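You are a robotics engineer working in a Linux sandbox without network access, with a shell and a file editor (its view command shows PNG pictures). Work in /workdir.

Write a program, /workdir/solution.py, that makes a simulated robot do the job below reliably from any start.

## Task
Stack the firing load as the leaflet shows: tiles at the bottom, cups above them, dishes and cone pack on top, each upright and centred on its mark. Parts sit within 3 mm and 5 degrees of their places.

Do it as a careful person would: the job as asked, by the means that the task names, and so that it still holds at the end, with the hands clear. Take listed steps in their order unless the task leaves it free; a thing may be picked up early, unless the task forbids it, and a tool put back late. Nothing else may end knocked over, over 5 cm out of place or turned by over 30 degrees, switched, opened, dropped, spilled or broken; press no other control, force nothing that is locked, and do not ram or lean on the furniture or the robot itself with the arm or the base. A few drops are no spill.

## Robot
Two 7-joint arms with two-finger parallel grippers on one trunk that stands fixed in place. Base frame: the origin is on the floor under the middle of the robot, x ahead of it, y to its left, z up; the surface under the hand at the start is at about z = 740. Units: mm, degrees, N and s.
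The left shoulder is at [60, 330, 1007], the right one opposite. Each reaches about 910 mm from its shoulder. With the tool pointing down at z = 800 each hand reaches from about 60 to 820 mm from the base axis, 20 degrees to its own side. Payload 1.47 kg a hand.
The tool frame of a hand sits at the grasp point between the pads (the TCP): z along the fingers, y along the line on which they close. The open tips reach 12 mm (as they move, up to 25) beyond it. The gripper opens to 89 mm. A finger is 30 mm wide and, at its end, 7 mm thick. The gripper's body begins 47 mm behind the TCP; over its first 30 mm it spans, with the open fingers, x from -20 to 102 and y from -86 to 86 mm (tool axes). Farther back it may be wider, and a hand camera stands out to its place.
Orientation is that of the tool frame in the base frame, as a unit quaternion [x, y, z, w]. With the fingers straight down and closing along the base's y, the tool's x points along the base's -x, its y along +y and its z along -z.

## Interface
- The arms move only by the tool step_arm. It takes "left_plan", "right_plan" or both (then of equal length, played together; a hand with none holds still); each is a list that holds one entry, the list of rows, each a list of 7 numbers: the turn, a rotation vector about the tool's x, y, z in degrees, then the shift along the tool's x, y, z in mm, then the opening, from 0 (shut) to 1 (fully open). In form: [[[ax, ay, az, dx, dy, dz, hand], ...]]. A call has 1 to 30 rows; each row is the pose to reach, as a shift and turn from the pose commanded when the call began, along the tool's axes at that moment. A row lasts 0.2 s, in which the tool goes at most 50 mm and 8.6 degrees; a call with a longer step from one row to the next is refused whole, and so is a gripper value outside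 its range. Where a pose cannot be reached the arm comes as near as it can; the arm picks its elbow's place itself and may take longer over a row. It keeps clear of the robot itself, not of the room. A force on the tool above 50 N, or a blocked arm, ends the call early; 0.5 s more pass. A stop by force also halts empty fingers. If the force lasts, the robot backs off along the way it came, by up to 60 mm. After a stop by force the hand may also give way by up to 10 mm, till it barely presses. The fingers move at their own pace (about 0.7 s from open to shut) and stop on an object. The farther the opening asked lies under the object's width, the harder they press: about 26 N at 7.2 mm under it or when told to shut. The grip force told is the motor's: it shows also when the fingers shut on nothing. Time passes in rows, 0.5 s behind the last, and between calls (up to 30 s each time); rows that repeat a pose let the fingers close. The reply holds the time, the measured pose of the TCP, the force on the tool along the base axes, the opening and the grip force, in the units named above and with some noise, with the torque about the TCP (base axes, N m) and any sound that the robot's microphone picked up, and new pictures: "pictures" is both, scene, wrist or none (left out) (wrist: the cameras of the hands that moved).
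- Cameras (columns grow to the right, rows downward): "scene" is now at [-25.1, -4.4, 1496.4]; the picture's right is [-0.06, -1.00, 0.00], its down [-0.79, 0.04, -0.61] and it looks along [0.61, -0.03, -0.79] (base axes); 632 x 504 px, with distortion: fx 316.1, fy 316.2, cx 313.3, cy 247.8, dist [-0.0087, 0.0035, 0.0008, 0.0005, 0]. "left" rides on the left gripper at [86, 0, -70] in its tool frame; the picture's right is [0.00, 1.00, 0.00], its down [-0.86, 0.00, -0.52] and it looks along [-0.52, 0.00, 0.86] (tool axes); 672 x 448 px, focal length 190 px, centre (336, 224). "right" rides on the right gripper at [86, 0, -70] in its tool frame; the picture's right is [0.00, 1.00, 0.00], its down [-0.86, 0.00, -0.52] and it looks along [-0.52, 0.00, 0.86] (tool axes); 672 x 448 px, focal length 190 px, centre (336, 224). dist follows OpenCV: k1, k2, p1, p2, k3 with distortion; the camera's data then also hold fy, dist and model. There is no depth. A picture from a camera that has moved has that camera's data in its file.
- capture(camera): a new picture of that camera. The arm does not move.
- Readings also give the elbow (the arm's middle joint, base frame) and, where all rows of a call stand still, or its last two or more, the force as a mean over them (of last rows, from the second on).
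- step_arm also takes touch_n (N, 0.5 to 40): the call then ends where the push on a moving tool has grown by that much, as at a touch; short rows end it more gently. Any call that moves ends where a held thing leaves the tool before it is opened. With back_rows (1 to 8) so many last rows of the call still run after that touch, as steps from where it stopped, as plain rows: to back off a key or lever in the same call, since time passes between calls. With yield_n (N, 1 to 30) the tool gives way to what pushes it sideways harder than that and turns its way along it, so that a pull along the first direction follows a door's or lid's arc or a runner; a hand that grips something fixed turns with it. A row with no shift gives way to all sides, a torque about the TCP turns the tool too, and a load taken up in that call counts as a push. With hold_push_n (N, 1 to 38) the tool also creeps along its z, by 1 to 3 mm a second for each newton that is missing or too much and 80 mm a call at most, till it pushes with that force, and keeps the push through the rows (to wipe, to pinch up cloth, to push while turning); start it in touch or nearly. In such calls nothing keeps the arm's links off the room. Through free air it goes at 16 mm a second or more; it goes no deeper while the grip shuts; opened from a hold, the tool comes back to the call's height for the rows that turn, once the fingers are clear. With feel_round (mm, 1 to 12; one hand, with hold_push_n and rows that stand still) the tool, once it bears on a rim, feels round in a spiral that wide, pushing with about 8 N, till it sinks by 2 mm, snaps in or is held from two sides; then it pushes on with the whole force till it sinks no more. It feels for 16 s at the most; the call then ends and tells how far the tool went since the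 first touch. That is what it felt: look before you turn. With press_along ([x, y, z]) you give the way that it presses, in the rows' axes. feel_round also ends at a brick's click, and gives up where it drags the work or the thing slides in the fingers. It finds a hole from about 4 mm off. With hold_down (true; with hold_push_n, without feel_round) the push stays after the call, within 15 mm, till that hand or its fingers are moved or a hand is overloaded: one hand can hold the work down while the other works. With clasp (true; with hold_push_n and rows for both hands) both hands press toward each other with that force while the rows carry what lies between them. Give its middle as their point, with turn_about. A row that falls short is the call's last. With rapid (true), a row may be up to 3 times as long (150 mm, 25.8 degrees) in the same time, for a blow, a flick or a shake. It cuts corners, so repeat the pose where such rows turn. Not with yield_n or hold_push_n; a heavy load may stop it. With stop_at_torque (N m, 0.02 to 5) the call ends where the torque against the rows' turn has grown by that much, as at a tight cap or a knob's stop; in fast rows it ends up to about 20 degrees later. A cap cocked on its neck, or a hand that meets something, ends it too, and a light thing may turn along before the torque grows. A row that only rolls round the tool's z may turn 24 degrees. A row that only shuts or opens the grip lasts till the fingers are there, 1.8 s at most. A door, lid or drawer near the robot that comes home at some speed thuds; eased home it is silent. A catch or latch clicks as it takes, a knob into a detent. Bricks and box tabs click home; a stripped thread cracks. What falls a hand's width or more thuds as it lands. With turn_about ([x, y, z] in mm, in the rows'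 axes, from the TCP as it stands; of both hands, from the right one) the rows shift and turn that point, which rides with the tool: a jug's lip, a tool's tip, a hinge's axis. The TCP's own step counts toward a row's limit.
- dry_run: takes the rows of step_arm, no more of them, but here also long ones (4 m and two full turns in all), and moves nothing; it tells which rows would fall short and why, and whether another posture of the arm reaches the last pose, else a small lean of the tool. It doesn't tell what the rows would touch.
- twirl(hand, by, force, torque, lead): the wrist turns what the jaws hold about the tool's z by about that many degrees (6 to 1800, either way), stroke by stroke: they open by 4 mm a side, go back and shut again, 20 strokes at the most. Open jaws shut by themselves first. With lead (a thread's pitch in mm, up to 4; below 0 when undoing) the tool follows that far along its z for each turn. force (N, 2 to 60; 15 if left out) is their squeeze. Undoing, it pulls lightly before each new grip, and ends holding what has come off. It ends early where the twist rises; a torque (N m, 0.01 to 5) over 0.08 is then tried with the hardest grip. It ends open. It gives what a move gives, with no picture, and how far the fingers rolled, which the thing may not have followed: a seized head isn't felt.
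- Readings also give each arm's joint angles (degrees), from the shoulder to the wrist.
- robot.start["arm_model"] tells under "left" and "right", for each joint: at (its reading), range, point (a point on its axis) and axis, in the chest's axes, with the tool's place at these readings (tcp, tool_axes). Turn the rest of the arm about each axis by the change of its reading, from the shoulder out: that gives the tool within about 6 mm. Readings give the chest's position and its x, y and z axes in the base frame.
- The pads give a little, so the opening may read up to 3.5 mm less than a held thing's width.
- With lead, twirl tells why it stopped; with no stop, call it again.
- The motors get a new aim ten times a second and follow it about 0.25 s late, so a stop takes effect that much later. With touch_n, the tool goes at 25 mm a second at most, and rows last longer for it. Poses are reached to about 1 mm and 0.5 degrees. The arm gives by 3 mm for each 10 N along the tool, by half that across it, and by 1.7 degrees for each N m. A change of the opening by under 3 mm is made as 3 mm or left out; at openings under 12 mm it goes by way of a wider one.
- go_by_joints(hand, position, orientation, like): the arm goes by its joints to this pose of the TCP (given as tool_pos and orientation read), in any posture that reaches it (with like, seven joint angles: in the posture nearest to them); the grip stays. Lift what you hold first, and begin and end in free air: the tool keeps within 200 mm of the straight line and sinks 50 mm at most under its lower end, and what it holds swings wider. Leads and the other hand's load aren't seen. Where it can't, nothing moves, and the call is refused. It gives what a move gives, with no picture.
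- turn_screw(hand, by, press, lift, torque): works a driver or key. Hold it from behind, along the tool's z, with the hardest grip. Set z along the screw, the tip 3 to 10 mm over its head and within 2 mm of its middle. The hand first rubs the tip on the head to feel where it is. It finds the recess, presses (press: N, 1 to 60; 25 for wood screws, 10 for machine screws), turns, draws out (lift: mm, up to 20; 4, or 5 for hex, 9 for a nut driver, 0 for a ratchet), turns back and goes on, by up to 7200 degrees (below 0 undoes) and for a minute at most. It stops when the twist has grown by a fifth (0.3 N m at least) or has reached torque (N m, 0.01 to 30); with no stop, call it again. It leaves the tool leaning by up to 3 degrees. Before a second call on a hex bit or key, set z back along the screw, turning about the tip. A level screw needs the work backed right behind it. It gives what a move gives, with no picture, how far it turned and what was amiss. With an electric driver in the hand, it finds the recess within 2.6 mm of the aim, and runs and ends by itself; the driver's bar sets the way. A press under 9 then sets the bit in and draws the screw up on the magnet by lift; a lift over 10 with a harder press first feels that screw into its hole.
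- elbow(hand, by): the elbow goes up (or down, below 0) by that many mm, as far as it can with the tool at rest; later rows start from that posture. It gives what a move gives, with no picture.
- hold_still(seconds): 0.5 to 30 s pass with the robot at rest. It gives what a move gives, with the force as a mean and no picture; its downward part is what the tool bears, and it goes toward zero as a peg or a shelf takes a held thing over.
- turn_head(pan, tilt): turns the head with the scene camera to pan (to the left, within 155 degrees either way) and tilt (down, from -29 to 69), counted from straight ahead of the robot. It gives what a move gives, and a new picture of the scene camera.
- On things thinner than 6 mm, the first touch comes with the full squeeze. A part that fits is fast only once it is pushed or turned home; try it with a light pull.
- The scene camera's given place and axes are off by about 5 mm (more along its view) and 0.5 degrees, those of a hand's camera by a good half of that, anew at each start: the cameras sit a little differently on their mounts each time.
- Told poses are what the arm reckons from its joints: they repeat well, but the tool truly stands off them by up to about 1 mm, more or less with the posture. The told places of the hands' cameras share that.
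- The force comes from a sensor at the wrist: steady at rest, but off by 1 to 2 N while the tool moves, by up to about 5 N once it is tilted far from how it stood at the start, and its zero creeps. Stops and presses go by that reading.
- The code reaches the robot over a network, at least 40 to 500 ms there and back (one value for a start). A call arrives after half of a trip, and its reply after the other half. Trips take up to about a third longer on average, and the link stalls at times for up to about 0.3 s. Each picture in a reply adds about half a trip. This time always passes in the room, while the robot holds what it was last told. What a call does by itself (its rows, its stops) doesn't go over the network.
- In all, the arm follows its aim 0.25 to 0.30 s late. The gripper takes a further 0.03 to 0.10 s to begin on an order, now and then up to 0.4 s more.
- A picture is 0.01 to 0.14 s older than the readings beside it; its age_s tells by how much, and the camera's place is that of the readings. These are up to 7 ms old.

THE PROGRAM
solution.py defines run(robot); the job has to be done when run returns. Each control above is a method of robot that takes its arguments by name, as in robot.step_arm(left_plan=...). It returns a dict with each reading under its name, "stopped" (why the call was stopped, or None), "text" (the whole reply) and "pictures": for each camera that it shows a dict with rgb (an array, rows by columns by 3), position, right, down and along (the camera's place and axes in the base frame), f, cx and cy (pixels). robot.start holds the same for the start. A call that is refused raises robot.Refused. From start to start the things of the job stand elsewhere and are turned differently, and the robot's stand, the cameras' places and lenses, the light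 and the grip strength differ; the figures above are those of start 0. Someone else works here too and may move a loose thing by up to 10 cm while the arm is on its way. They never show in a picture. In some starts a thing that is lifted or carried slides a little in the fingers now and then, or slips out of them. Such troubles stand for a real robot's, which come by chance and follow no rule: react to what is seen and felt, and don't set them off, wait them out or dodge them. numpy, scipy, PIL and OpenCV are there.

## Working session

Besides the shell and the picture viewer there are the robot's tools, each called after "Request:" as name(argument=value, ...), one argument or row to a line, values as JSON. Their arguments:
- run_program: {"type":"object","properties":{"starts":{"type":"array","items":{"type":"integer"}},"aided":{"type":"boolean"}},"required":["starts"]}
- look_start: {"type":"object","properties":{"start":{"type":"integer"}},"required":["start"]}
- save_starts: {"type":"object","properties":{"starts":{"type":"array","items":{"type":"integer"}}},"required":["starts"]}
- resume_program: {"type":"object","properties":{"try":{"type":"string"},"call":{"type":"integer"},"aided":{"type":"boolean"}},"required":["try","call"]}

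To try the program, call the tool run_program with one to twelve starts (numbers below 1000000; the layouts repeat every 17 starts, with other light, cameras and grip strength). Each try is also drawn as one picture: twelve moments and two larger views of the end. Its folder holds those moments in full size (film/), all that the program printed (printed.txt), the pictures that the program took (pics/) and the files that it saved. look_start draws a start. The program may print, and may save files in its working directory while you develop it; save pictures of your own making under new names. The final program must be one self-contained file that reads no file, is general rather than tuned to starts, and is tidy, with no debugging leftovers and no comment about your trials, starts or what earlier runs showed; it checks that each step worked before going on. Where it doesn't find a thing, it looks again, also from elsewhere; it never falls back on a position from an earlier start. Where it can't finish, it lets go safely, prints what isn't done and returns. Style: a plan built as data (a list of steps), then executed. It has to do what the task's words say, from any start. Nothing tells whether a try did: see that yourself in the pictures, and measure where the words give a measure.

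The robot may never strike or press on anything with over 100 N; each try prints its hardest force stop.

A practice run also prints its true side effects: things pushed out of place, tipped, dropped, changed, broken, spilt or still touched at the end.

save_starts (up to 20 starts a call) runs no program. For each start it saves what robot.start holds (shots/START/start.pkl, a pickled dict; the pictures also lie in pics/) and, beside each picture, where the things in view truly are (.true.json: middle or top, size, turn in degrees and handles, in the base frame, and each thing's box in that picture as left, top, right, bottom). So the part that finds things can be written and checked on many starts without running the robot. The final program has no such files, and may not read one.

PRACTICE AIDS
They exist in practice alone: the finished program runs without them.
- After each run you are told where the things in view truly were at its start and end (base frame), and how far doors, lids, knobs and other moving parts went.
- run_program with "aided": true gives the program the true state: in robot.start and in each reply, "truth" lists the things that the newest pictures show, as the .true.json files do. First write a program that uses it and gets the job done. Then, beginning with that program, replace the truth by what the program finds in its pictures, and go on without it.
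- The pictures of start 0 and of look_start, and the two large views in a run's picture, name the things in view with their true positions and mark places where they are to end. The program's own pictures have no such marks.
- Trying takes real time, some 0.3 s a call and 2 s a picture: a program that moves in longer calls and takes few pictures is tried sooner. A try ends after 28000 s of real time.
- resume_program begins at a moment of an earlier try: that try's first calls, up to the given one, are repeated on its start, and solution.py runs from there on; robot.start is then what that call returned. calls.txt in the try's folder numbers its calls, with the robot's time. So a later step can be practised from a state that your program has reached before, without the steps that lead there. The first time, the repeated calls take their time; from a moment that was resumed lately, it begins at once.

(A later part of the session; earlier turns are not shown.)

```bash
cd /workdir && cat src/40_find.py src/50_plan.py
```

```text
# ------------------------------------------------------------------------------------------
# Finding the parts on the table
# ------------------------------------------------------------------------------------------

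CELL = 2.0
MAP_CORNER = np.array([200.0, -720.0])
MAP_SIZE = (420, 720)       # cells along x and y
TALL = 350.0                # taken as the height of whatever can't be seen over


def to_cells(points):
    return (points[..., :2] - MAP_CORNER) / CELL


def footprint(corners):
    """The cells under a convex body."""
    cover = np.zeros(MAP_SIZE[::-1], np.uint8)
    cv2.fillConvexPoly(cover, cv2.convexHull(np.round(to_cells(corners)).astype(np.int32)), 1)
    return cover


def nearest(pictures, frame):
    return sorted(pictures, key=lambda picture: gap(picture.camera, frame))[:6]


def blur(image, sigma):
    return cv2.GaussianBlur(image, (0, 0), sigma).reshape(image.shape)


def tones(picture, on_table):
    """Warmth, greenness and lightness of each pixel against those of the bare table round it."""
    logs = np.log(blur(picture.rgb.astype(np.float32), 0.7) + 8)
    full = logs @ np.array([(1, -0.5, 1 / 3), (0, 1, 1 / 3), (-1, -0.5, 1 / 3)], np.float32)
    small, on_table = full[2::4, 2::4], on_table[2::4, 2::4]
    shown = small[on_table] if on_table.any() else small.reshape(-1, 3)
    shown = shown[shown[:, 2] > np.median(shown[:, 2]) - 0.5]
    bare = usual = np.median(shown[shown[:, 0] <= np.percentile(shown[:, 0], 60)], axis=0)
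    for spread in ((0.08, 0.025, 0.25), (0.05, 0.02, 0.2), (0.05, 0.02, 0.2)):
        trust = (on_table * np.exp(-0.5 * (((small - bare) / spread) ** 2).sum(-1))).astype(np.float32)[..., None]
        total, weight = (blur(image, 7) + 0.05 * blur(image, 25) for image in (trust * small, trust))
        bare = (total + 0.002 * usual) / (weight + 0.002)
    return full - cv2.resize(bare, (picture.width, picture.height))


class Survey:
    """Pictures from several sides, merged into level maps of how much each spot shows a colour."""

    def __init__(self, pictures, table_z, known=()):
        self.pictures, self.table_z = pictures, table_z
        self.things, self.layers = list(known), {}
        self.steepness, self.weights, self.tones = [], [], []
        for picture in pictures:
            pixels = np.stack(np.meshgrid(np.arange(picture.width), np.arange(picture.height)), -1)
            ground = picture.ground(pixels, table_z)
            weight = (unit(ground - picture.eye)[..., 2] ** 2).astype(np.float32)
            for frame, solid in picture.blockers:
                picture.blank(weight, apply(frame, solid.corners()))
            on_table = (weight > 0) & (np.abs(ground[..., :2] - (530.0, 0.0)) < (220.0, 600.0)).all(-1)
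            self.steepness.append(weight)
            self.tones.append(tones(picture, on_table))

    def focus(self, z):
        """Leaves out the pixels of the things found so far that stand higher than z."""
        self.layers, self.weights = {}, [weight.copy() for weight in self.steepness]
        for thing in (t for t in self.things if t.top > z + 4.0):
            for (picture, weight), solid in product(zip(self.pictures, self.weights), thing.kind.solids):
                picture.blank(weight, apply(thing.pose, solid.corners(2.0)))

    def merged(self, images, z):
        to_base = np.array([(CELL, 0, MAP_CORNER[0]), (0, CELL, MAP_CORNER[1]), (0, 0, z), (0, 0, 1)])
        return sum(cv2.warpPerspective(image, picture.lens @ inverse(picture.camera)[:3] @ to_base, MAP_SIZE,
                                       flags=cv2.INTER_LINEAR | cv2.WARP_INVERSE_MAP)
                   for picture, image in zip(self.pictures, images))

    def layer(self, colour, z):
        if (colour, z) not in self.layers:
            low, high = np.array(COLOURS[colour], np.float32).T
            softness = 4 * np.array(COLOUR_BLUR, np.float32)
            shares = (np.clip(np.minimum(t - low, high - t) / softness + 0.5, 0, 1) for t in self.tones)
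            shown = [w * s[..., 0] * s[..., 1] * s[..., 2] for w, s in zip(self.weights, shares)]
            self.layers[colour, z] = self.merged(shown, z) / (self.merged(self.weights, z) + 0.05)
        return self.layers[colour, z]

    def likeness(self, kind, roll, z):
        """For each cell, how much it looks like a part resting there at best, and at which yaw."""
        best, yaws = np.full(MAP_SIZE[::-1], -9.0, np.float32), np.zeros(MAP_SIZE[::-1], np.float32)
        patches = [Patch(p.colour, p.weight, apply(kind.rest(roll), p.points)) for p in kind.patches[roll]]
        half = int(max(np.linalg.norm(patch.points[:, :2], axis=1).max() for patch in patches) / CELL) + 1
        for yaw in np.arange(0.0, 360.0 if roll % 180 else kind.symmetry or 1.0, 6.0):
            kernels = {}
            for patch in patches:
                kernel = kernels.setdefault((patch.colour, z + round(patch.points[0, 2])), np.zeros((2 * half + 1,) * 2))
                cells = np.round(apply(upright(0, 0, 0, yaw), patch.points) / CELL).astype(int) + half
                np.add.at(kernel, (cells[:, 1], cells[:, 0]), patch.weight / len(cells))
            score = sum(cv2.filter2D(self.layer(*key), -1, kernel) for key, kernel in kernels.items())
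            yaws[score > best] = yaw
            best = np.maximum(best, score)
        return blur(best, 0.7), yaws

    def candidates(self, kind, roll, count, z, region):
        """The likeliest spots for a part of this kind that rests so, as (merit, thing)."""
        score, yaws = self.likeness(kind, roll, z)
        score *= region
        for _ in range(count):
            row, column = np.unravel_index(score.argmax(), score.shape)
            likeness = float(score[row, column])
            if likeness < 0.55:
                return
            cv2.circle(score, (int(column), int(row)), int(1.8 * kind.solids[0].narrow / CELL), -9.0, -1)
            spot = upright(*(MAP_CORNER + CELL * np.array([column, row])), z, yaws[row, column])
            near = nearest(self.pictures, spot)
            if roll % 180:
                found = max((fit(kind, spot @ upright(0, 0, 0, by) @ kind.rest(roll), near, SLIDE_AND_TURN, (6.0, 6.0, 12.0),
                                 self.things) for by in (range(0, 360, 45) if kind is CUP else (0,))), key=lambda f: f.match)
            else:
                found = fit(kind, spot @ kind.rest(roll), near, spans=(5.0, 5.0, 5.0), others=self.things)
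            note("  candidate", kind.name, likeness, found.pose[:3, 3], yaw_of(found.pose), found.match, found.seen, roll)  # DBG
            if isinstance(kind, Shelf):
                yield likeness + 0.8, Thing(kind, found.pose)
            elif found.good(0.5, 0.3):
                yield likeness + found.match, Thing(kind, found.pose)

    def missing(self, kinds=KIT):
        counts = {kind: KIT[kind] - sum(thing.kind is kind for thing in self.things) for kind in kinds}
        return {kind: count for kind, count in counts.items() if count > 0}

    def find_standing(self, kinds):
        """Takes in the parts of these kinds that plainly stand upright on the table."""
        if self.missing(kinds):
            self.focus(self.table_z)
            self.accept([candidate for kind, count in self.missing(kinds).items()
                         for candidate in self.candidates(kind, 0, count + 2, self.table_z, 1.0)], 1.55)

    def find_strays(self, shelves):
        """Looks for the parts still missing in any rest, on the table and on these shelves."""
        candidates = []
        for shelf in [None, *shelves] if self.missing() else ():
            z, region = self.table_z, 1.0
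            if shelf:
                z, region = shelf.top, footprint(apply(shelf.pose, shelf.kind.corners()))
            self.focus(z)
            for kind, count in self.missing().items():
                for roll in kind.patches:
                    candidates += self.candidates(kind, roll, count + 1, z, region)
        self.accept(candidates, 1.3)

    def accept(self, candidates, least):
        for merit, thing in sorted(candidates, key=lambda candidate: -candidate[0]):
            if merit >= least and self.missing([thing.kind]) and not any(overlap(thing, other) for other in self.things):
                self.things.append(thing)

    def blocked(self, height):
        """The cells that, at this height, are seen against something else than the table."""
        z = self.table_z + height
        weight = self.merged(self.weights, z)
        return blur(weight / (weight + 0.05) - self.layer("table", z), 1.5) > 0.62

    def surroundings(self):
        """Where the table's top is, and how high at most whatever else there is stands over it."""
        self.focus(self.table_z)
        x, y = np.meshgrid(*(corner + CELL * np.arange(size) for corner, size in zip(MAP_CORNER, MAP_SIZE)))
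        covered = self.blocked(0.0)
        before_table = (covered[np.abs(y[:, 0]) < 400].mean(0) > 0.4) & (x[0] < 450)
        floor = x < np.max(x[0][before_table], initial=x.min()) + 8.0
        covered &= ~floor
        heights, rising = np.zeros(covered.shape, np.float32), covered.copy()
        for level in (15.0, 30.0, 55.0, 90.0, 140.0):
            heights[rising] = level
            rising &= self.blocked(level)
        heights = np.minimum(heights, 45.0 + CELL * cv2.distanceTransform(np.uint8(covered), cv2.DIST_L2, 3))
        # The leaflet is the big thing that stands behind the parts.
        behind = cv2.morphologyEx(np.uint8(covered & (x > 640) & (x < 950)), cv2.MORPH_CLOSE, np.ones((15, 15)))
        for outline in cv2.findContours(behind, cv2.RETR_EXTERNAL, cv2.CHAIN_APPROX_SIMPLE)[0]:
            _, row, _, rows = cv2.boundingRect(outline)
            if rows * CELL > 230 and abs(y[row + rows // 2, 0]) < 420:
                cv2.fillConvexPoly(heights, cv2.convexHull(np.vstack([outline, outline + (60, 0)])), TALL)
        return ~floor & (heights == 0), heights


def overlap(thing, other):
    """Whether one thing would be inside another."""
    body = thing.kind.solids[0]
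    return other.kind.solids[0].distance(apply(inverse(other.pose), thing.middle)) < min(0.8 * body.narrow, body.high / 2 - 2.0)


class Table:
    """What is believed to be on the table."""

    def __init__(self):
        self.z = 740.0
        self.things = []
        self.top = np.ones(MAP_SIZE[::-1], bool)
        self.bulk = np.zeros(MAP_SIZE[::-1], np.float32)

    def others(self, *things):
        return [t for t in self.things if t not in things]


# ------------------------------------------------------------------------------------------
# Choosing grips and ways that are in reach and clear of everything
# ------------------------------------------------------------------------------------------

MARGINS = (13.0, 9.0, 6.0, 4.0, 2.0)
HOVER = 22.0          # of the fingertips over a part, before they go down round it
LEANS = (0.0, -8.0, 8.0, -14.0, 14.0, -20.0, 20.0, -25.0, 25.0, -30.0, 30.0, -36.0, 36.0, -42.0, 42.0)


class Relief:
    """How high everything on the table stands, grown by a margin to all sides."""

    def __init__(self, table, without=()):
        self.table = table
        self.things = table.others(*without)
        self.grown = {}

    def heights(self, margin):
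        if margin not in self.grown:
            size = 2 * int(margin / CELL) + 1
            heights = cv2.dilate(self.table.bulk, np.ones((size, size), np.uint8)) + np.float32(self.table.z)
            for thing in self.things:
                for solid in thing.kind.solids:
                    corners = apply(thing.pose, solid.corners(margin))
                    top = corners[:, 2].max() - (margin if isinstance(thing.kind, Shelf) else 0.0)
                    heights[(footprint(corners) > 0) & (heights < top)] = top
            self.grown[margin] = heights
        return self.grown[margin]

    def lift_needed(self, points, margin):
        cells = np.round(to_cells(points)).astype(int)
        heights = self.heights(margin)
        below = heights[np.clip(cells[:, 1], 0, heights.shape[0] - 1), np.clip(cells[:, 0], 0, heights.shape[1] - 1)]
        return float((below - points[:, 2]).max())

    def clearance(self, points):
        if self.lift_needed(points, MARGINS[-1]) >= 0:
            return 0.0
        return next(margin for margin in MARGINS if self.lift_needed(points, margin) < 0)

    def way_over(self, points):
        """The lift that takes the points over everything, and the widest margin that allows one."""
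        for margin in MARGINS:
            lift = max(0.0, self.lift_needed(points, margin) + 5.0)
            if points[:, 2].min() + lift < self.table.z + 230.0 or not lift:
                return lift, margin
        return 0.0, 0.0


def standing_grip(kind, yaw, lean):
    """The tool's pose, in a part's axes, when it holds the part upright."""
    axes = tool_axes(yaw, lean)
    tip_z = kind.tip_height + 15.0 * abs(np.sin(np.radians(lean)))
    middle = (kind.tip_height + min(kind.solids[0].high, kind.tip_height + 30.0)) / 2
    tip = middle * UP + axes[:, 2] * (middle - tip_z) / np.cos(np.radians(lean))
    return pose(tip - tip_reach(kind.width(yaw)) * axes[:, 2], axes)


def turning_grip(kind, rolls, yaw, lean):
    """The tool's pose, in a part's axes, when it takes the part at one roll to set it down at
    another; and from how high the part is then let go, for the fingertips to stay clear."""
    body, reach = kind.solids[0], tip_reach(kind.width(yaw))
    axes = kind.rest(rolls[0])[:3, :3].T @ tool_axes(yaw, lean)
    grip = pose(body.high / 2 * UP + (10.0 - reach) * axes[:, 2], axes)
    for roll, most in zip(rolls, (np.inf, body.high / 2 - 1.0)):
        rest = kind.rest(roll)
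        short = max(0.0, 3.0 - apply(rest @ grip, ((-15.0, 0, reach), (15.0, 0, reach)))[:, 2].min())
        grip = shifted(grip, min(short, most) * rest[2, :3])
    return grip, max(0.0, short - most)


def hover_height(thing, tool):
    """How far the tool has to rise for the fingertips to be well over the thing."""
    return max(thing.top - tool[2, 3] + 22.0 + HOVER, 45.0)


def pose_cost(hand, tool, rise, opening, relief):
    """How awkward a pose of the tool is; infinite where it can't be used."""
    spare = min(hand.spare_reach(tool), hand.spare_reach(shifted(tool, rise * UP)))
    clearance = relief.clearance(apply(tool, gripper_points(opening))) if spare > 5.0 else 0.0
    if not clearance:
        return np.inf
    roll = hand.roll(tool)[1]
    near_stop = max(0.0, 15.0 - roll) + max(0.0, roll - 290.0) / 2
    misses = sum(gap(tool, missed) < 30 and np.linalg.norm(turn_between(tool, missed)) < 22 for missed in hand.missed)
    return (0.12 * max(0.0, 30.0 - spare) + 14.0 / clearance - 14.0 / MARGINS[0] + 0.06 * near_stop + roll / 900.0
            + 4.0 * misses)


@dataclass
class Route:
    """How one hand takes a part, and where it sets it down."""
    cost: float = np.inf
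    hand: Hand = None
    width: float = 0.0
    grip: np.ndarray = None       # the tool's pose in the part's axes
    twist: float = 0.0            # by which the part ends turned about its own axis, against the target
    target: np.ndarray = None


def best_route(hands, thing, target, relief, more_lean=0.0):
    """The easiest way to take an upright part to the target."""
    kind, best = thing.kind, Route()
    turns = kind.grip_turns or np.arange(0.0, 360.0, 15.0)
    widths = [kind.width(by) for by in turns]
    for lean in (lean for lean in LEANS if abs(lean) <= kind.max_lean + more_lean):
        lean_cost = abs(lean) * 2.5 / kind.max_lean
        if lean_cost >= best.cost:
            break
        grips = [standing_grip(kind, by, lean) for by in turns]
        hover = hover_height(thing, thing.pose @ grips[0])
        for hand in hands:
            picks, places = ([pose_cost(hand, frame @ grip, rise, width + 2 * kind.room, relief)
                              for grip, width in zip(grips, widths)] for frame, rise in ((thing.pose, hover), (target, 30.0)))
            for i, j in product(range(len(turns)), repeat=2):
                twist = turns[j] - turns[i]
                cost = (lean_cost + picks[i] + places[j] + (widths[i] - min(widths)) / 40.0
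                        + abs(wrap(yaw_of(thing.pose) - yaw_of(target) - twist)) / 600.0)
                if cost < best.cost and not (kind.symmetry and wrap(twist, kind.symmetry)):
                    best = Route(cost, hand, widths[i], grips[i], twist, target)
    return best


def turning_routes(hands, thing, roll, spots, relief):
    """Ways to take a fallen part and set it on one of the spots at that roll, the easiest first."""
    kind, routes = thing.kind, []
    width = kind.width(90.0)
    leans = (0.0, -15.0, 15.0, -30.0, 30.0) if roll == thing.roll else (-60.0, -53.0, -45.0, 30.0, 37.0, 45.0)
    for hand, yaw, lean in product(hands, (90.0, 270.0), leans):
        grip, drop = turning_grip(kind, (thing.roll, roll), yaw, lean)
        tool = thing.pose @ grip
        pick = pose_cost(hand, tool, hover_height(thing, tool), width + 2 * kind.room, relief) + abs(lean) / 100.0
        if np.isfinite(pick) and (kind.rest(roll) @ grip)[2, 2] < -0.45:
            for spot in spots:
                target = shifted(spot @ kind.rest(roll), drop * UP)
                cost = (pick + pose_cost(hand, target @ grip, 60.0, width + 2 * kind.room, relief) + gap(spot, tool) / 300.0
                        + max(0.0, 120.0 - hand.spare_reach(target @ grip)) / 60.0)
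                routes.append(Route(cost, hand, width, grip, 0.0, target))
    return sorted((route for route in routes if np.isfinite(route.cost)), key=lambda route: route.cost)


def free_spots(kind, table, relief, yaws, roll=0):
    """Level poses on the bare table at which a part would rest with room round it."""
    outline = apply(kind.rest(roll), outline_points(kind.solids[0], 20.0)) * (1, 1, 0)
    for x, y, yaw in product(np.arange(400.0, 641.0, 40.0), np.arange(-400.0, 401.0, 40.0), yaws):
        spot = upright(x, y, table.z, yaw)
        points = apply(spot, outline)
        cells = np.round(to_cells(points)).astype(int)
        if table.top[cells[:, 1], cells[:, 0]].all() and relief.lift_needed(points, MARGINS[0]) < 1.0:
            yield spot


def way(hand, target, relief):
    """Poses that take the tool, and what it holds, to the target: over the things on the table,
    and before those that are too tall for that."""
    points = np.vstack([gripper_points(round(opening)) for opening in (hand.opening, hand.asked or hand.opening)])
    if hand.held:
        # What is held may slide down in the fingers on the way.
        outline = np.vstack([outline_points(solid) for solid in hand.held.kind.solids])
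        sag = np.clip(hand.held.kind.overlap - 8.0, 3.0, 16.0)
        points = np.vstack([points, apply(hand.in_hand, outline), apply(hand.in_hand, outline - sag * UP)])
    start, ways = hand.aim, []
    for limit in (np.inf, 660.0, 620.0, 580.0, 540.0, 500.0, 460.0):
        pulls = [max(0.0, end[0, 3] - limit) for end in (start, target)]
        if ways and not any(pulls):
            continue
        corners = [start, shifted(start, (-pulls[0], 0, 0)), shifted(target, (-pulls[1], 0, 0)), target]
        frames = [start] + [frame for a, b in zip(corners, corners[1:]) for frame in hand.between(a, b, 12.0, 5.0)]
        lifts, margins = np.array([relief.way_over(apply(frame, points)) for frame in frames]).T
        # The ends are given; only what lies between them can bar the way.
        free = [gap(frame, start) < 15 or gap(frame, target) < 15 for frame in frames]
        margins = np.where(free, np.maximum(margins, 0.5), margins)
        lifts = maximum_filter1d(lifts, 3)
        lifts = np.minimum(np.maximum.accumulate(lifts), np.maximum.accumulate(lifts[::-1])[::-1])
        lifts = np.array([(lifts - 6.0 * np.abs(np.arange(len(lifts)) - i)).max() for i in range(len(lifts))])
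        frames = [shifted(frame, lift * UP) for frame, lift in zip(frames, lifts)]
        shortfall = max(0.0, 5.0 - min(hand.spare_reach(frame) for frame in frames))
        cost = (max(frame[2, 3] for frame in frames) + 0.2 * sum(pulls) + 30.0 * shortfall
                + np.sum(60.0 / (margins + 0.01) - 60.0 / (MARGINS[0] + 0.01)))
        ways.append((cost, margins.min(), frames))
    _, margin, frames = min(ways, key=lambda option: option[0])
    if not margin:
        hand.missed.append(target)
        raise Setback(f"the {hand.name} hand has no free way")
    return frames[:-1:2] + [frames[-1], target]


def outline_points(solid, grow=0.0):
    if solid.half_y is None:
        return np.vstack([solid.corners(grow), ring(solid.half_x / 2, solid.low, 6)])
    axes = [np.linspace(-half, half, int(half / 10) + 2) for half in (solid.half_x + grow, solid.half_y + grow)]
    return np.stack(np.meshgrid(*axes, (solid.low, solid.high)), -1).reshape(-1, 3)
```

```bash
cd /workdir && cat src/60_job.py
```

```text
# ------------------------------------------------------------------------------------------
# The job
# ------------------------------------------------------------------------------------------

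@dataclass(frozen=True)
class Place:
    """Put a part on a shelf (0 is the bottom one), at a spot in the shelf's axes, so high over it."""
    words: str
    kind: Kind
    level: int
    spot: tuple = (0.0, 0.0)
    rise: float = 0.0


@dataclass(frozen=True)
class Review:
    """Look whether everything on a shelf still stands as it should."""
    words: str
    level: int


PLAN = [
    Place("the first tile on the bottom shelf", TILE, 0, RINGS[0]),
    Place("the second tile on the bottom shelf", TILE, 0, RINGS[1]),
    Place("the first short prop on its peg", SHORT_PROP, 0, PEGS[0]),
    Place("the second short prop on its peg", SHORT_PROP, 0, PEGS[1]),
    Place("the third short prop on its peg", SHORT_PROP, 0, PEGS[2]),
    Review("the check of the bottom shelf", 0),
    Place("the middle shelf on the short props", SHELF, 0, rise=SHORT_PROP.shoulder),
    Place("the first cup on the middle shelf", CUP, 1, RINGS[0]),
    Place("the second cup on the middle shelf", CUP, 1, RINGS[1]),
    Place("the first tall prop on its spigot", TALL_PROP, 1, PEGS[0]),
    Place("the second tall prop on its spigot", TALL_PROP, 1, PEGS[1]),
    Place("the third tall prop on its spigot", TALL_PROP, 1, PEGS[2]),
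    Review("the check of the middle shelf", 1),
    Place("the top shelf on the tall props", SHELF, 1, rise=TALL_PROP.shoulder),
    Place("the cone pack on the top shelf", CONES, 2, RECTANGLE),
    Place("the first dish on the top shelf", DISH, 2, RINGS[0]),
    Place("the second dish on the top shelf", DISH, 2, RINGS[1]),
    Review("the check of the top shelf", 2),
]

# Poses of the left tool (x, y, height over the table, yaw, lean); the right one's are mirrored.
PARKED = (400.0, 440.0, 290.0, 30.0, 0.0)
VIEWS = ((500.0, 380.0, 230.0, 20.0, 0.0), (600.0, 330.0, 210.0, 90.0, 0.0), (600.0, 260.0, 200.0, 180.0, -20.0),
         (560.0, 150.0, 200.0, 265.0, 0.0), (540.0, 40.0, 190.0, 110.0, -15.0), (580.0, 60.0, 190.0, 0.0, 20.0))
OTHER_VIEWS = ((430.0, 300.0, 200.0, 60.0, 0.0), (480.0, 400.0, 200.0, 150.0, 0.0), (450.0, 200.0, 200.0, 220.0, 0.0),
               (440.0, 60.0, 200.0, 70.0, 0.0))
ATTEMPTS = 9                  # at one step; moving a part to a better spot first counts as one
AIMED = (0.8, 1.5)            # mm and degrees: a part is set down anew while it is farther off
ALLOWED = (2.0, 3.0)          # and taken up anew if it is farther off once let go
SEATED = 2.2                  # how far over its seat a part may seem to stand
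FEELERS = ((0, 0), (0, 0), (1.8, 0), (-1.8, 0), (0, 1.8), (0, -1.8))    # shifts at which a peg is felt for


class Job:
    def __init__(self, robot):
        self.robot = robot
        self.hands = [Hand(robot, "left"), Hand(robot, "right")]
        self.table = Table()
        self.base = None
        self.done = {}          # for each step that is done, the thing that it placed
        self.calibrated = False

    def carry_out(self, plan):
        """Works through the steps, and tells which of them are left undone."""
        attempts, unsure = Counter(), True
        while True:
            left = [step for step in plan if step not in self.done]
            if not left or attempts[left[0]] >= ATTEMPTS:
                return left
            step = left[0]
            attempts[step] += 1
            try:
                if unsure:
                    self.empty_hands()
                    self.survey(thorough=attempts[step] > 3)
                    unsure = False
                    attempts[step] -= 1
                elif isinstance(step, Place):
                    self.place(step)
                else:
                    self.review(step)
            except (Setback, self.robot.Refused) as trouble:
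                print(f"At {step.words}: {trouble}.")
                unsure = True

    def withdraw(self):
        """Leaves both hands empty and clear of the work."""
        for action in (self.empty_hands, *(lambda hand=hand: self.retire(hand) for hand in self.hands)):
            try:
                action()
            except (Setback, self.robot.Refused) as trouble:
                print(f"While withdrawing: {trouble}.")

    # The stack

    @property
    def stacked(self):
        return [thing for thing in (self.base, *self.done.values()) if thing]

    @property
    def shelves(self):
        return [thing for thing in self.stacked if isinstance(thing.kind, Shelf)]

    def place_of(self, step):
        shelf = self.shelves[step.level]
        return shelf.pose @ pose((*step.spot, shelf.kind.height + step.rise))

    def in_place(self, step, thing, limits):
        place, period = self.place_of(step), thing.kind.symmetry
        turned = abs(wrap(yaw_of(place) - yaw_of(thing.pose), period)) if period else 0.0
        note("  misfit", step.words, gap(place, thing.pose), turned)  # DBG
        return gap(place, thing.pose) <= limits[0] and turned <= limits[1]

    def reopen(self, steps):
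        """Takes steps as not done, and with them the check of the uppermost shelf."""
        for step in steps:
            print(f"To be done again: {step.words}.")
            del self.done[step]
        for step in list(self.done):
            if isinstance(step, Review) and step.level >= len(self.shelves) - 1:
                del self.done[step]

    # Moving about

    def station(self, hand, x, y, height, yaw, lean):
        return pose((x, hand.side * y, self.table.z + height), tool_axes(hand.side * yaw, lean))

    def travel(self, hand, target):
        hand.go(*way(hand, target, Relief(self.table, [hand.held])))

    def park(self, hand):
        parked = self.station(hand, *PARKED)
        if gap(hand.pose, parked) > 5 and (self.base or not hand.cramped):
            self.travel(hand, parked)
        if hand.cramped:
            note("easing", hand.name, hand.joints)  # DBG
            hand.ease(parked)

    def make_room(self, hand):
        for other in self.hands:
            if other is not hand or hand.cramped:
                self.park(other)

    def retire(self, hand):
        """Parks a hand; what it may still hold is set down where the hand is."""
        if hand.holding:
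            hand.move(shifted(hand.aim, (self.table.z - hand.aim[2, 3]) * UP), speed=3.0, touch_n=3.0)
            self.let_go(hand)
        self.park(hand)

    # Looking

    def look_from(self, hand, station):
        """A picture from that pose, or from nearer by if the leaflet is in the way."""
        relief = Relief(self.table)
        while relief.way_over(apply(station, gripper_points(FULL_OPENING)))[1] < MARGINS[1] and station[0, 3] > 400:
            station = shifted(station, (-10.0, 0, 0))
        hand.asked = FULL_OPENING
        self.travel(hand, station)
        return hand.look()

    def look_round(self, views):
        pictures = []
        for hand in self.hands:
            self.make_room(hand)
            pictures += [self.look_from(hand, self.station(hand, *view)) for view in views]
        return pictures

    def survey(self, thorough):
        """Finds all things anew; if some are missing, with more pictures from elsewhere."""
        pictures = self.look_round(VIEWS)
        if not self.calibrated:
            survey = Survey(pictures, self.table.z)
            survey.find_standing((BASE, SHELF))
            self.table.z = calibrate(pictures, survey.things, self.table.z)
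            self.calibrated = bool(survey.things)
        if thorough or not self.take_stock(pictures):
            self.take_stock(pictures + self.look_round(OTHER_VIEWS))
        if not self.base:
            raise Setback("the bottom shelf is not to be seen")

    def take_stock(self, pictures):
        """Brings the stack and the loose things up to date; False if parts are missing."""
        table = self.table
        table.things = self.find_stack(pictures)
        survey = Survey(pictures, table.z, table.things)
        for kinds in ((BASE, SHELF), (CUP, DISH, TILE, CONES), (TALL_PROP, SHORT_PROP)):
            survey.find_standing(kinds)
        self.base = next((thing for thing in survey.things if thing.kind is BASE), None)
        survey.find_strays(self.shelves[-1:] + [t for t in survey.things if t.kind is SHELF and t not in self.stacked])
        table.things = survey.things
        table.top, table.bulk = survey.surroundings()
        note("stock", [kind.name for kind in survey.missing()])  # DBG
        check_stock(table, pictures)  # DBG
        return not survey.missing()

    def find_stack(self, pictures):
        """The things that still stand on the stack; the steps of all others are reopened."""
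        while self.done:
            self.table.things = self.stacked
            near = nearest(pictures, self.base.pose)
            if self.measure_stack(near, 8.0):
                return self.confirm(near, (3.5, 5.0)) + self.stacked
            last = max((PLAN.index(step) for step in self.done if getattr(step, "kind", None) is SHELF), default=0)
            self.reopen([step for step in self.done if PLAN.index(step) >= last])
        return []

    def measure(self, thing, pictures, span, match=0.45, depth=False):
        """Brings a resting thing's pose up to date; False if it isn't about there.  With depth,
        its size in the picture also corrects its height, as the arm reckons it in this posture."""
        twists = SLIDE_AND_TURN if thing.kind.symmetry or thing.roll % 180 else SLIDE
        spans, stiffness = (span, span, span / 2)[:len(twists)], [0.02] * len(twists) + [5.0] * depth
        twists = np.vstack([twists, FREE[2]]) if depth else twists
        found = fit(thing.kind, thing.pose, pictures, twists, spans, self.table.others(thing), np.array(stiffness))
        note("measure", thing.kind.name, found.pose[:3, 3], yaw_of(found.pose), "moved", found.pose[:3, 3] - thing.pose[:3, 3], found.match, found.seen, true_of(thing, pictures[-1], found.pose))  # DBG
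        snap(thing.kind, found.pose, pictures, self.table.others(thing))  # DBG
        if found.good(match, 0.15):
            thing.pose = found.pose
        return found.good(match, 0.15)

    def measure_stack(self, pictures, span=5.0):
        """Measures the uppermost shelf, and takes along the stack and what is on it."""
        shelf = self.shelves[-1]
        before = shelf.pose
        riders = [t for t in self.table.others(shelf, *(hand.held for hand in self.hands))
                  if t in self.stacked or shelf.bears(t)]
        if not self.measure(shelf, pictures, span, depth=True):
            return False
        for thing in riders:
            thing.pose = shelf.pose @ inverse(before) @ thing.pose
        return True

    def sight_stack(self, *pictures):
        if not self.measure_stack(pictures):
            raise Setback("the stack is not where it was")

    def confirm(self, pictures, limits):
        """Measures what stands on the uppermost shelf, and reopens the steps whose things are
        gone or off their places.  Gives the things that are off their places."""
        standing = {step: thing for step, thing in self.done.items() if thing and step.level == len(self.shelves) - 1}
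        gone = [step for step, thing in standing.items() if not self.measure(thing, pictures, 4.0, 0.5)]
        off = [step for step, thing in standing.items() if step not in gone and not self.in_place(step, thing, limits)]
        self.reopen(gone + off)
        self.table.things = self.table.others(*(standing[step] for step in gone))
        return [standing[step] for step in off]

    def review(self, step):
        shelf = self.shelves[step.level]
        hand = self.hands[0] if shelf.pose[1, 3] > 0 else self.hands[1]
        self.make_room(hand)
        x, y, height = min(shelf.pose[0, 3], 640.0), hand.side * shelf.pose[1, 3], shelf.top - self.table.z + 110.0
        pictures = [self.look_from(hand, self.station(hand, x, y, height, yaw, 0.0)) for yaw in (0.0, 90.0)]
        tag_all(pictures, "review", shelf)  # DBG
        self.sight_stack(*pictures)
        steps, things = len(self.done), len(self.table.things)
        self.confirm(pictures, ALLOWED)
        if len(self.table.things) < things:
            raise Setback("a part is gone from its place")
        if len(self.done) == steps:
            self.done[step] = None

    # Taking up and setting down

    def pick(self, thing, route):
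        hand, kind = route.hand, thing.kind
        hover = hover_height(thing, thing.pose @ route.grip)

        def grip(height=0.0):
            return shifted(thing.pose @ route.grip, height * UP)

        self.make_room(hand)
        hand.asked = route.width + 2 * kind.room
        self.travel(hand, grip(hover))
        if not self.measure(thing, [hand.look()], 8.0, depth=True):
            raise Setback(f"the {kind.name} is not where it was")
        tag_last("hover", thing)  # DBG
        hand.go(grip(hover - HOVER / 2), speed=12.0)
        if not hand.move(grip(), speed=5.0, touch_n=4.0):
            if hand.pose[2, 3] > grip(3.0)[2, 3]:
                hand.missed.append(grip())
                raise Setback(f"the fingers met something on the way down to the {kind.name}")
            hand.go(shifted(hand.aim, 1.5 * UP))
        if not self.measure(thing, [hand.look()], 4.0, 0.35, depth=True):
            raise Setback(f"the {kind.name} is not between the fingers")
        tag_last("round", thing)  # DBG
        if gap(hand.pose, grip()) > 1.2:
            hand.settle(grip(hand.pose[2, 3] - grip()[2, 3]), 0.8)
        hand.grip(0.0)
        note("gripped", hand.opening, hand.force, inverse(hand.pose)[:3] @ thing.pose[:, 3])  # DBG
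        if abs(hand.opening - route.width) > 4.0:
            raise Setback(f"the fingers did not close on the {kind.name} as they should")
        thing.pose = centred(thing, hand.pose, route.grip)
        self.measure(thing, [hand.look()], 1.0, 0.35, depth=True)
        tag_last("gripped", thing)  # DBG
        hand.held, hand.held_width, hand.taken_from = thing, hand.opening, thing.pose
        hand.in_hand = inverse(hand.pose) @ thing.pose
        note("in hand", hand.in_hand[:3, 3])  # DBG
        hand.go(shifted(hand.aim, (15.0 + (kind.engages if self.base.bears(thing) else 0.0)) * UP), speed=8.0)

    def check_hold(self, hand):
        """Takes a picture, and finds in it whether what the hand holds has slid in the fingers."""
        thing, picture = hand.held, hand.look()
        kind, frame, axes = thing.kind, hand.pose @ hand.in_hand, hand.pose[:3, :3]
        tag_last("hold", thing)  # DBG
        if not hand.holding:
            raise Setback(f"the {kind.name} has left the fingers")
        if kind is SHELF:
            twists = np.array([[*axes[:, 0], 0, 0, 0], [*axes[:, 2], 0, 0, 0], [0, 0, 0, *axes[:, 1]], [*axes[:, 1], 0, 0, 0]])
            found = fit(kind, frame, [picture], twists, (6.0, 7.0, 9.0))
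        else:
            fits = [fit(kind, shifted(frame, -sunk * UP), [picture], FREE[[2]], (6.0,)) for sunk in np.arange(0.0, kind.overlap, 9.0)]
            found = max(fits, key=lambda f: f.match - 0.003 * abs(f.pose[2, 3] - frame[2, 3]))
        note("hold", kind.name, found.pose[:3, 3] - frame[:3, 3], turn_between(frame, found.pose), found.match, found.seen, hand.opening, true_of(thing, picture, found.pose))  # DBG
        snap(kind, found.pose, [picture])  # DBG
        if not found.good(0.35, 0.1):
            raise Setback(f"the {kind.name} has shifted in the fingers")
        if np.abs(apply(found.pose, kind.corners()) - apply(frame, kind.corners())).max() > 1.5:
            hand.in_hand = inverse(hand.pose) @ found.pose
            print("slid", kind.name, (found.pose[:3, 3] - frame[:3, 3]).round(1), turn_between(frame, found.pose).round(1))  # DBG
        thing.pose = hand.pose @ hand.in_hand
        true_hold(hand, picture)  # DBG
        return picture

    def lower(self, hand, seat):
        """Goes straight down till what the hand holds bears; False if it then stands too high."""
        for force in (3.0, 8.0):
            height = (hand.pose @ hand.in_hand)[2, 3] - seat[2, 3]
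            if hand.move(shifted(hand.aim, -(height + 8.0) * UP), speed=1.2, touch_n=force) or not hand.holding:
                raise Setback(f"the {hand.held.kind.name} did not come to stand")
            note("down", force, (hand.pose @ hand.in_hand)[:3, 3] - seat[:3, 3], hand.force)  # DBG
            if (hand.pose @ hand.in_hand)[2, 3] - seat[2, 3] > SEATED:
                self.check_hold(hand)
            hand.held.pose = hand.pose @ hand.in_hand
            if hand.held.pose[2, 3] - seat[2, 3] <= SEATED:
                return True
        return False

    def let_go(self, hand):
        """Opens the fingers and lifts them clear."""
        thing = hand.held
        thing.pose = hand.pose @ hand.in_hand
        hand.grip(hand.held_width + 2 * thing.kind.room + 1.0)
        hand.held = None
        hand.go(shifted(hand.aim, hover_height(thing, hand.aim) * UP), speed=12.0)

    def put_down(self, hand, target):
        """Sets what the hand holds on a free spot."""
        thing = hand.held
        self.travel(hand, shifted(target, 25.0 * UP) @ inverse(hand.in_hand))
        self.lower(hand, target)
        self.let_go(hand)
        thing.pose = shifted(target, (self.table.z - apply(target, thing.kind.corners())[:, 2].min()) * UP)
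        if not self.measure(thing, [hand.look()], 8.0):
            raise Setback(f"the {thing.kind.name} is not where it was put")

    def empty_hands(self):
        """After a setback: puts back what a hand still holds, and lifts the fingers clear."""
        for hand in self.hands:
            if hand.holding:
                hand.go(shifted(hand.aim, 25.0 * UP), speed=8.0)
                self.travel(hand, shifted(hand.taken_from, 25.0 * UP) @ inverse(hand.in_hand))
                self.lower(hand, hand.taken_from)
                self.let_go(hand)
            elif hand.pose[2, 3] < self.table.z + 180.0:
                hand.held = None
                hand.grip(hand.asked or hand.opening + 16.0)
                hand.move(shifted(hand.aim, 60.0 * UP), speed=12.0)
            hand.held = None

    # Bringing a part within easy reach

    def relay(self, thing, target):
        """Moves a thing to a free spot from which a hand can take it to the target."""
        kind, relief = thing.kind, Relief(self.table, [thing])
        spots = free_spots(kind, self.table, relief, np.arange(0.0, kind.symmetry or 1.0, 45.0))
        spots = sorted(spots, key=lambda spot: gap(spot, thing.pose) + gap(spot, target) + spot[0, 3])
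        options = []
        for spot in spots[:400:5]:
            onward = best_route(self.hands, Thing(kind, spot), target, relief)
            first = best_route(self.hands, thing, spot, relief, 17.0) if np.isfinite(onward.cost) else onward
            if np.isfinite(first.cost):
                options.append((first.cost + onward.cost, first))
            if len(options) > 5:
                break
        if not options:
            raise Setback(f"no hand can bring the {kind.name} to its place")
        self.shift(thing, min(options, key=lambda option: option[0])[1])

    def set_upright(self, thing):
        """Gives a fallen thing a quarter turn toward upright, or else lays it where that can be done."""
        kind, relief = thing.kind, Relief(self.table, [thing])
        for roll in (90 if thing.roll == 180 else 0, thing.roll):
            yaws = np.arange(0.0, 360.0, 30.0) if roll == 0 else (240.0, 270.0, 300.0)
            spots = [spot for spot in free_spots(kind, self.table, relief, yaws, roll) if 430 < spot[0, 3] < 570]
            spots = sorted(spots, key=lambda spot: gap(spot, thing.pose))[:60 * len(yaws):5]
            for route in turning_routes(self.hands, thing, roll, spots, relief)[:60:3]:
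                self.make_room(route.hand)
                tools = [frame @ route.grip for frame in (thing.pose, route.target)]
                if route.hand.reaches(*(shifted(tool, height * UP) for tool in tools for height in (60.0, 0.0, 60.0))):
                    return self.shift(thing, route)
        raise Setback(f"no hand can set the {kind.name} upright")

    def shift(self, thing, route):
        print("SHIFT", thing.kind.name, thing.roll, thing.pose[:3, 3], route.target[:3, 3], route.hand.name, round(route.cost, 1), [round(180 - tilt_of(f @ route.grip)) for f in (thing.pose, route.target)])  # DBG
        self.pick(thing, route)
        self.put_down(route.hand, route.target @ upright(0, 0, 0, route.twist))

    # One step

    def place(self, step):
        """Brings a part to its place, or else one move nearer to that."""
        kind, target = step.kind, self.place_of(step)
        loose = [thing for thing in self.table.others(*self.stacked) if thing.kind is kind]
        if len(loose) < sum(getattr(later, "kind", None) is kind for later in PLAN if later not in self.done):
            raise Setback(f"a {kind.name} is not to be seen")
        loose = [thing for thing in loose if self.base.bears(thing)] or loose
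        fallen = [thing for thing in loose if thing.roll]
        if fallen:
            return self.set_upright(fallen[0])
        routes = {thing: best_route(self.hands, thing, target, Relief(self.table, [thing])) for thing in loose}
        thing = min(loose, key=lambda t: routes[t].cost + (gap(t.pose, target) if self.base.bears(t) else 0.0))
        route, hand = routes[thing], routes[thing].hand
        if not np.isfinite(route.cost):
            return self.relay(thing, target)
        note("=====", step.words, hand.name, route.cost, 180 - tilt_of(route.grip), tool_yaw(route.grip), route.twist)  # DBG

        if kind is SHELF:
            # The shelf will hide the props, so they are sighted beforehand, in the same posture.
            self.make_room(hand)
            self.sight_stack(self.look_from(hand, shifted(target @ route.grip, 45.0 * UP)))
        self.pick(thing, route)
        self.seat(step, hand, route.twist)
        self.let_go(hand)
        thing.pose = self.place_of(step) @ upright(0, 0, 0, route.twist)
        picture = hand.look()
        tag_last("after", thing)  # DBG
        if kind is not SHELF:
            self.sight_stack(picture)
        if not self.measure(thing, [picture], 4.0, 0.7 if kind is SHELF else 0.5):
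            raise Setback(f"the {kind.name} does not stand where it was put")
        report(self, step, thing, picture)  # DBG
        if kind is SHELF:
            thing.pose = self.place_of(step)
            self.done[step] = thing
            self.sight_stack(picture)
        elif self.in_place(step, thing, ALLOWED):
            self.done[step] = thing

    def seat(self, step, hand, twist):
        """Carries what the hand holds to its place and lowers it till it stands there."""
        thing, kind = hand.held, step.kind

        def tool(height, aside=(0.0, 0.0)):
            return shifted(self.place_of(step) @ upright(0, 0, 0, twist), (*aside, kind.engages + height)) @ inverse(hand.in_hand)

        def sight():
            picture = self.check_hold(hand)
            if kind is not SHELF:
                self.sight_stack(picture)

        self.travel(hand, tool(22.0))
        sight()
        hand.move(tool(5.0), speed=5.0, touch_n=8.0)
        for count, aside in enumerate(FEELERS):
            if kind.engages or not count:
                sight()
            hand.settle(tool(2.5, aside if kind.engages else (0.0, 0.0)))
            seated = self.lower(hand, self.place_of(step))
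            if kind.engages and seated:
                return
            if not kind.engages:
                if not seated:
                    break
                if self.stands_well(step, hand, twist) or count == 2:
                    return
            print("again", step.words, seated)  # DBG
            hand.go(shifted(hand.aim, (tool(3.0)[2, 3] - hand.aim[2, 3]) * UP), speed=8.0)
        raise Setback(f"the {kind.name} does not go down to its seat")

    def stands_well(self, step, hand, twist):
        """Measures a part that stands on the shelf, still held, against its mark."""
        thing, picture = hand.held, hand.look()
        tag_last("down", thing)  # DBG
        self.sight_stack(picture)
        thing.pose = upright(*thing.pose[:2, 3], self.place_of(step)[2, 3], yaw_of(thing.pose))
        if self.measure(thing, [picture], 2.5):
            hand.in_hand = inverse(hand.pose) @ thing.pose
        return self.in_place(step, thing, AIMED)


def centred(thing, tool, grip):
    """A thing's pose once the fingers have closed on it, which centres it and squares it up."""
    local = inverse(tool) @ thing.pose
    squared = pose(local[:3, 3], inverse(grip)[:3, :3]) if thing.kind.symmetry or thing.roll % 180 else local
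    return tool @ shifted(squared, (0.0, -apply(squared, thing.kind.solids[0].high / 2 * UP)[1], 0.0))


def run(robot):
    job = Job(robot)
    left = job.carry_out(PLAN)
    job.withdraw()
    print("Not done: " + "; ".join(step.words for step in left) + "." if left else "The firing load is stacked.")
```

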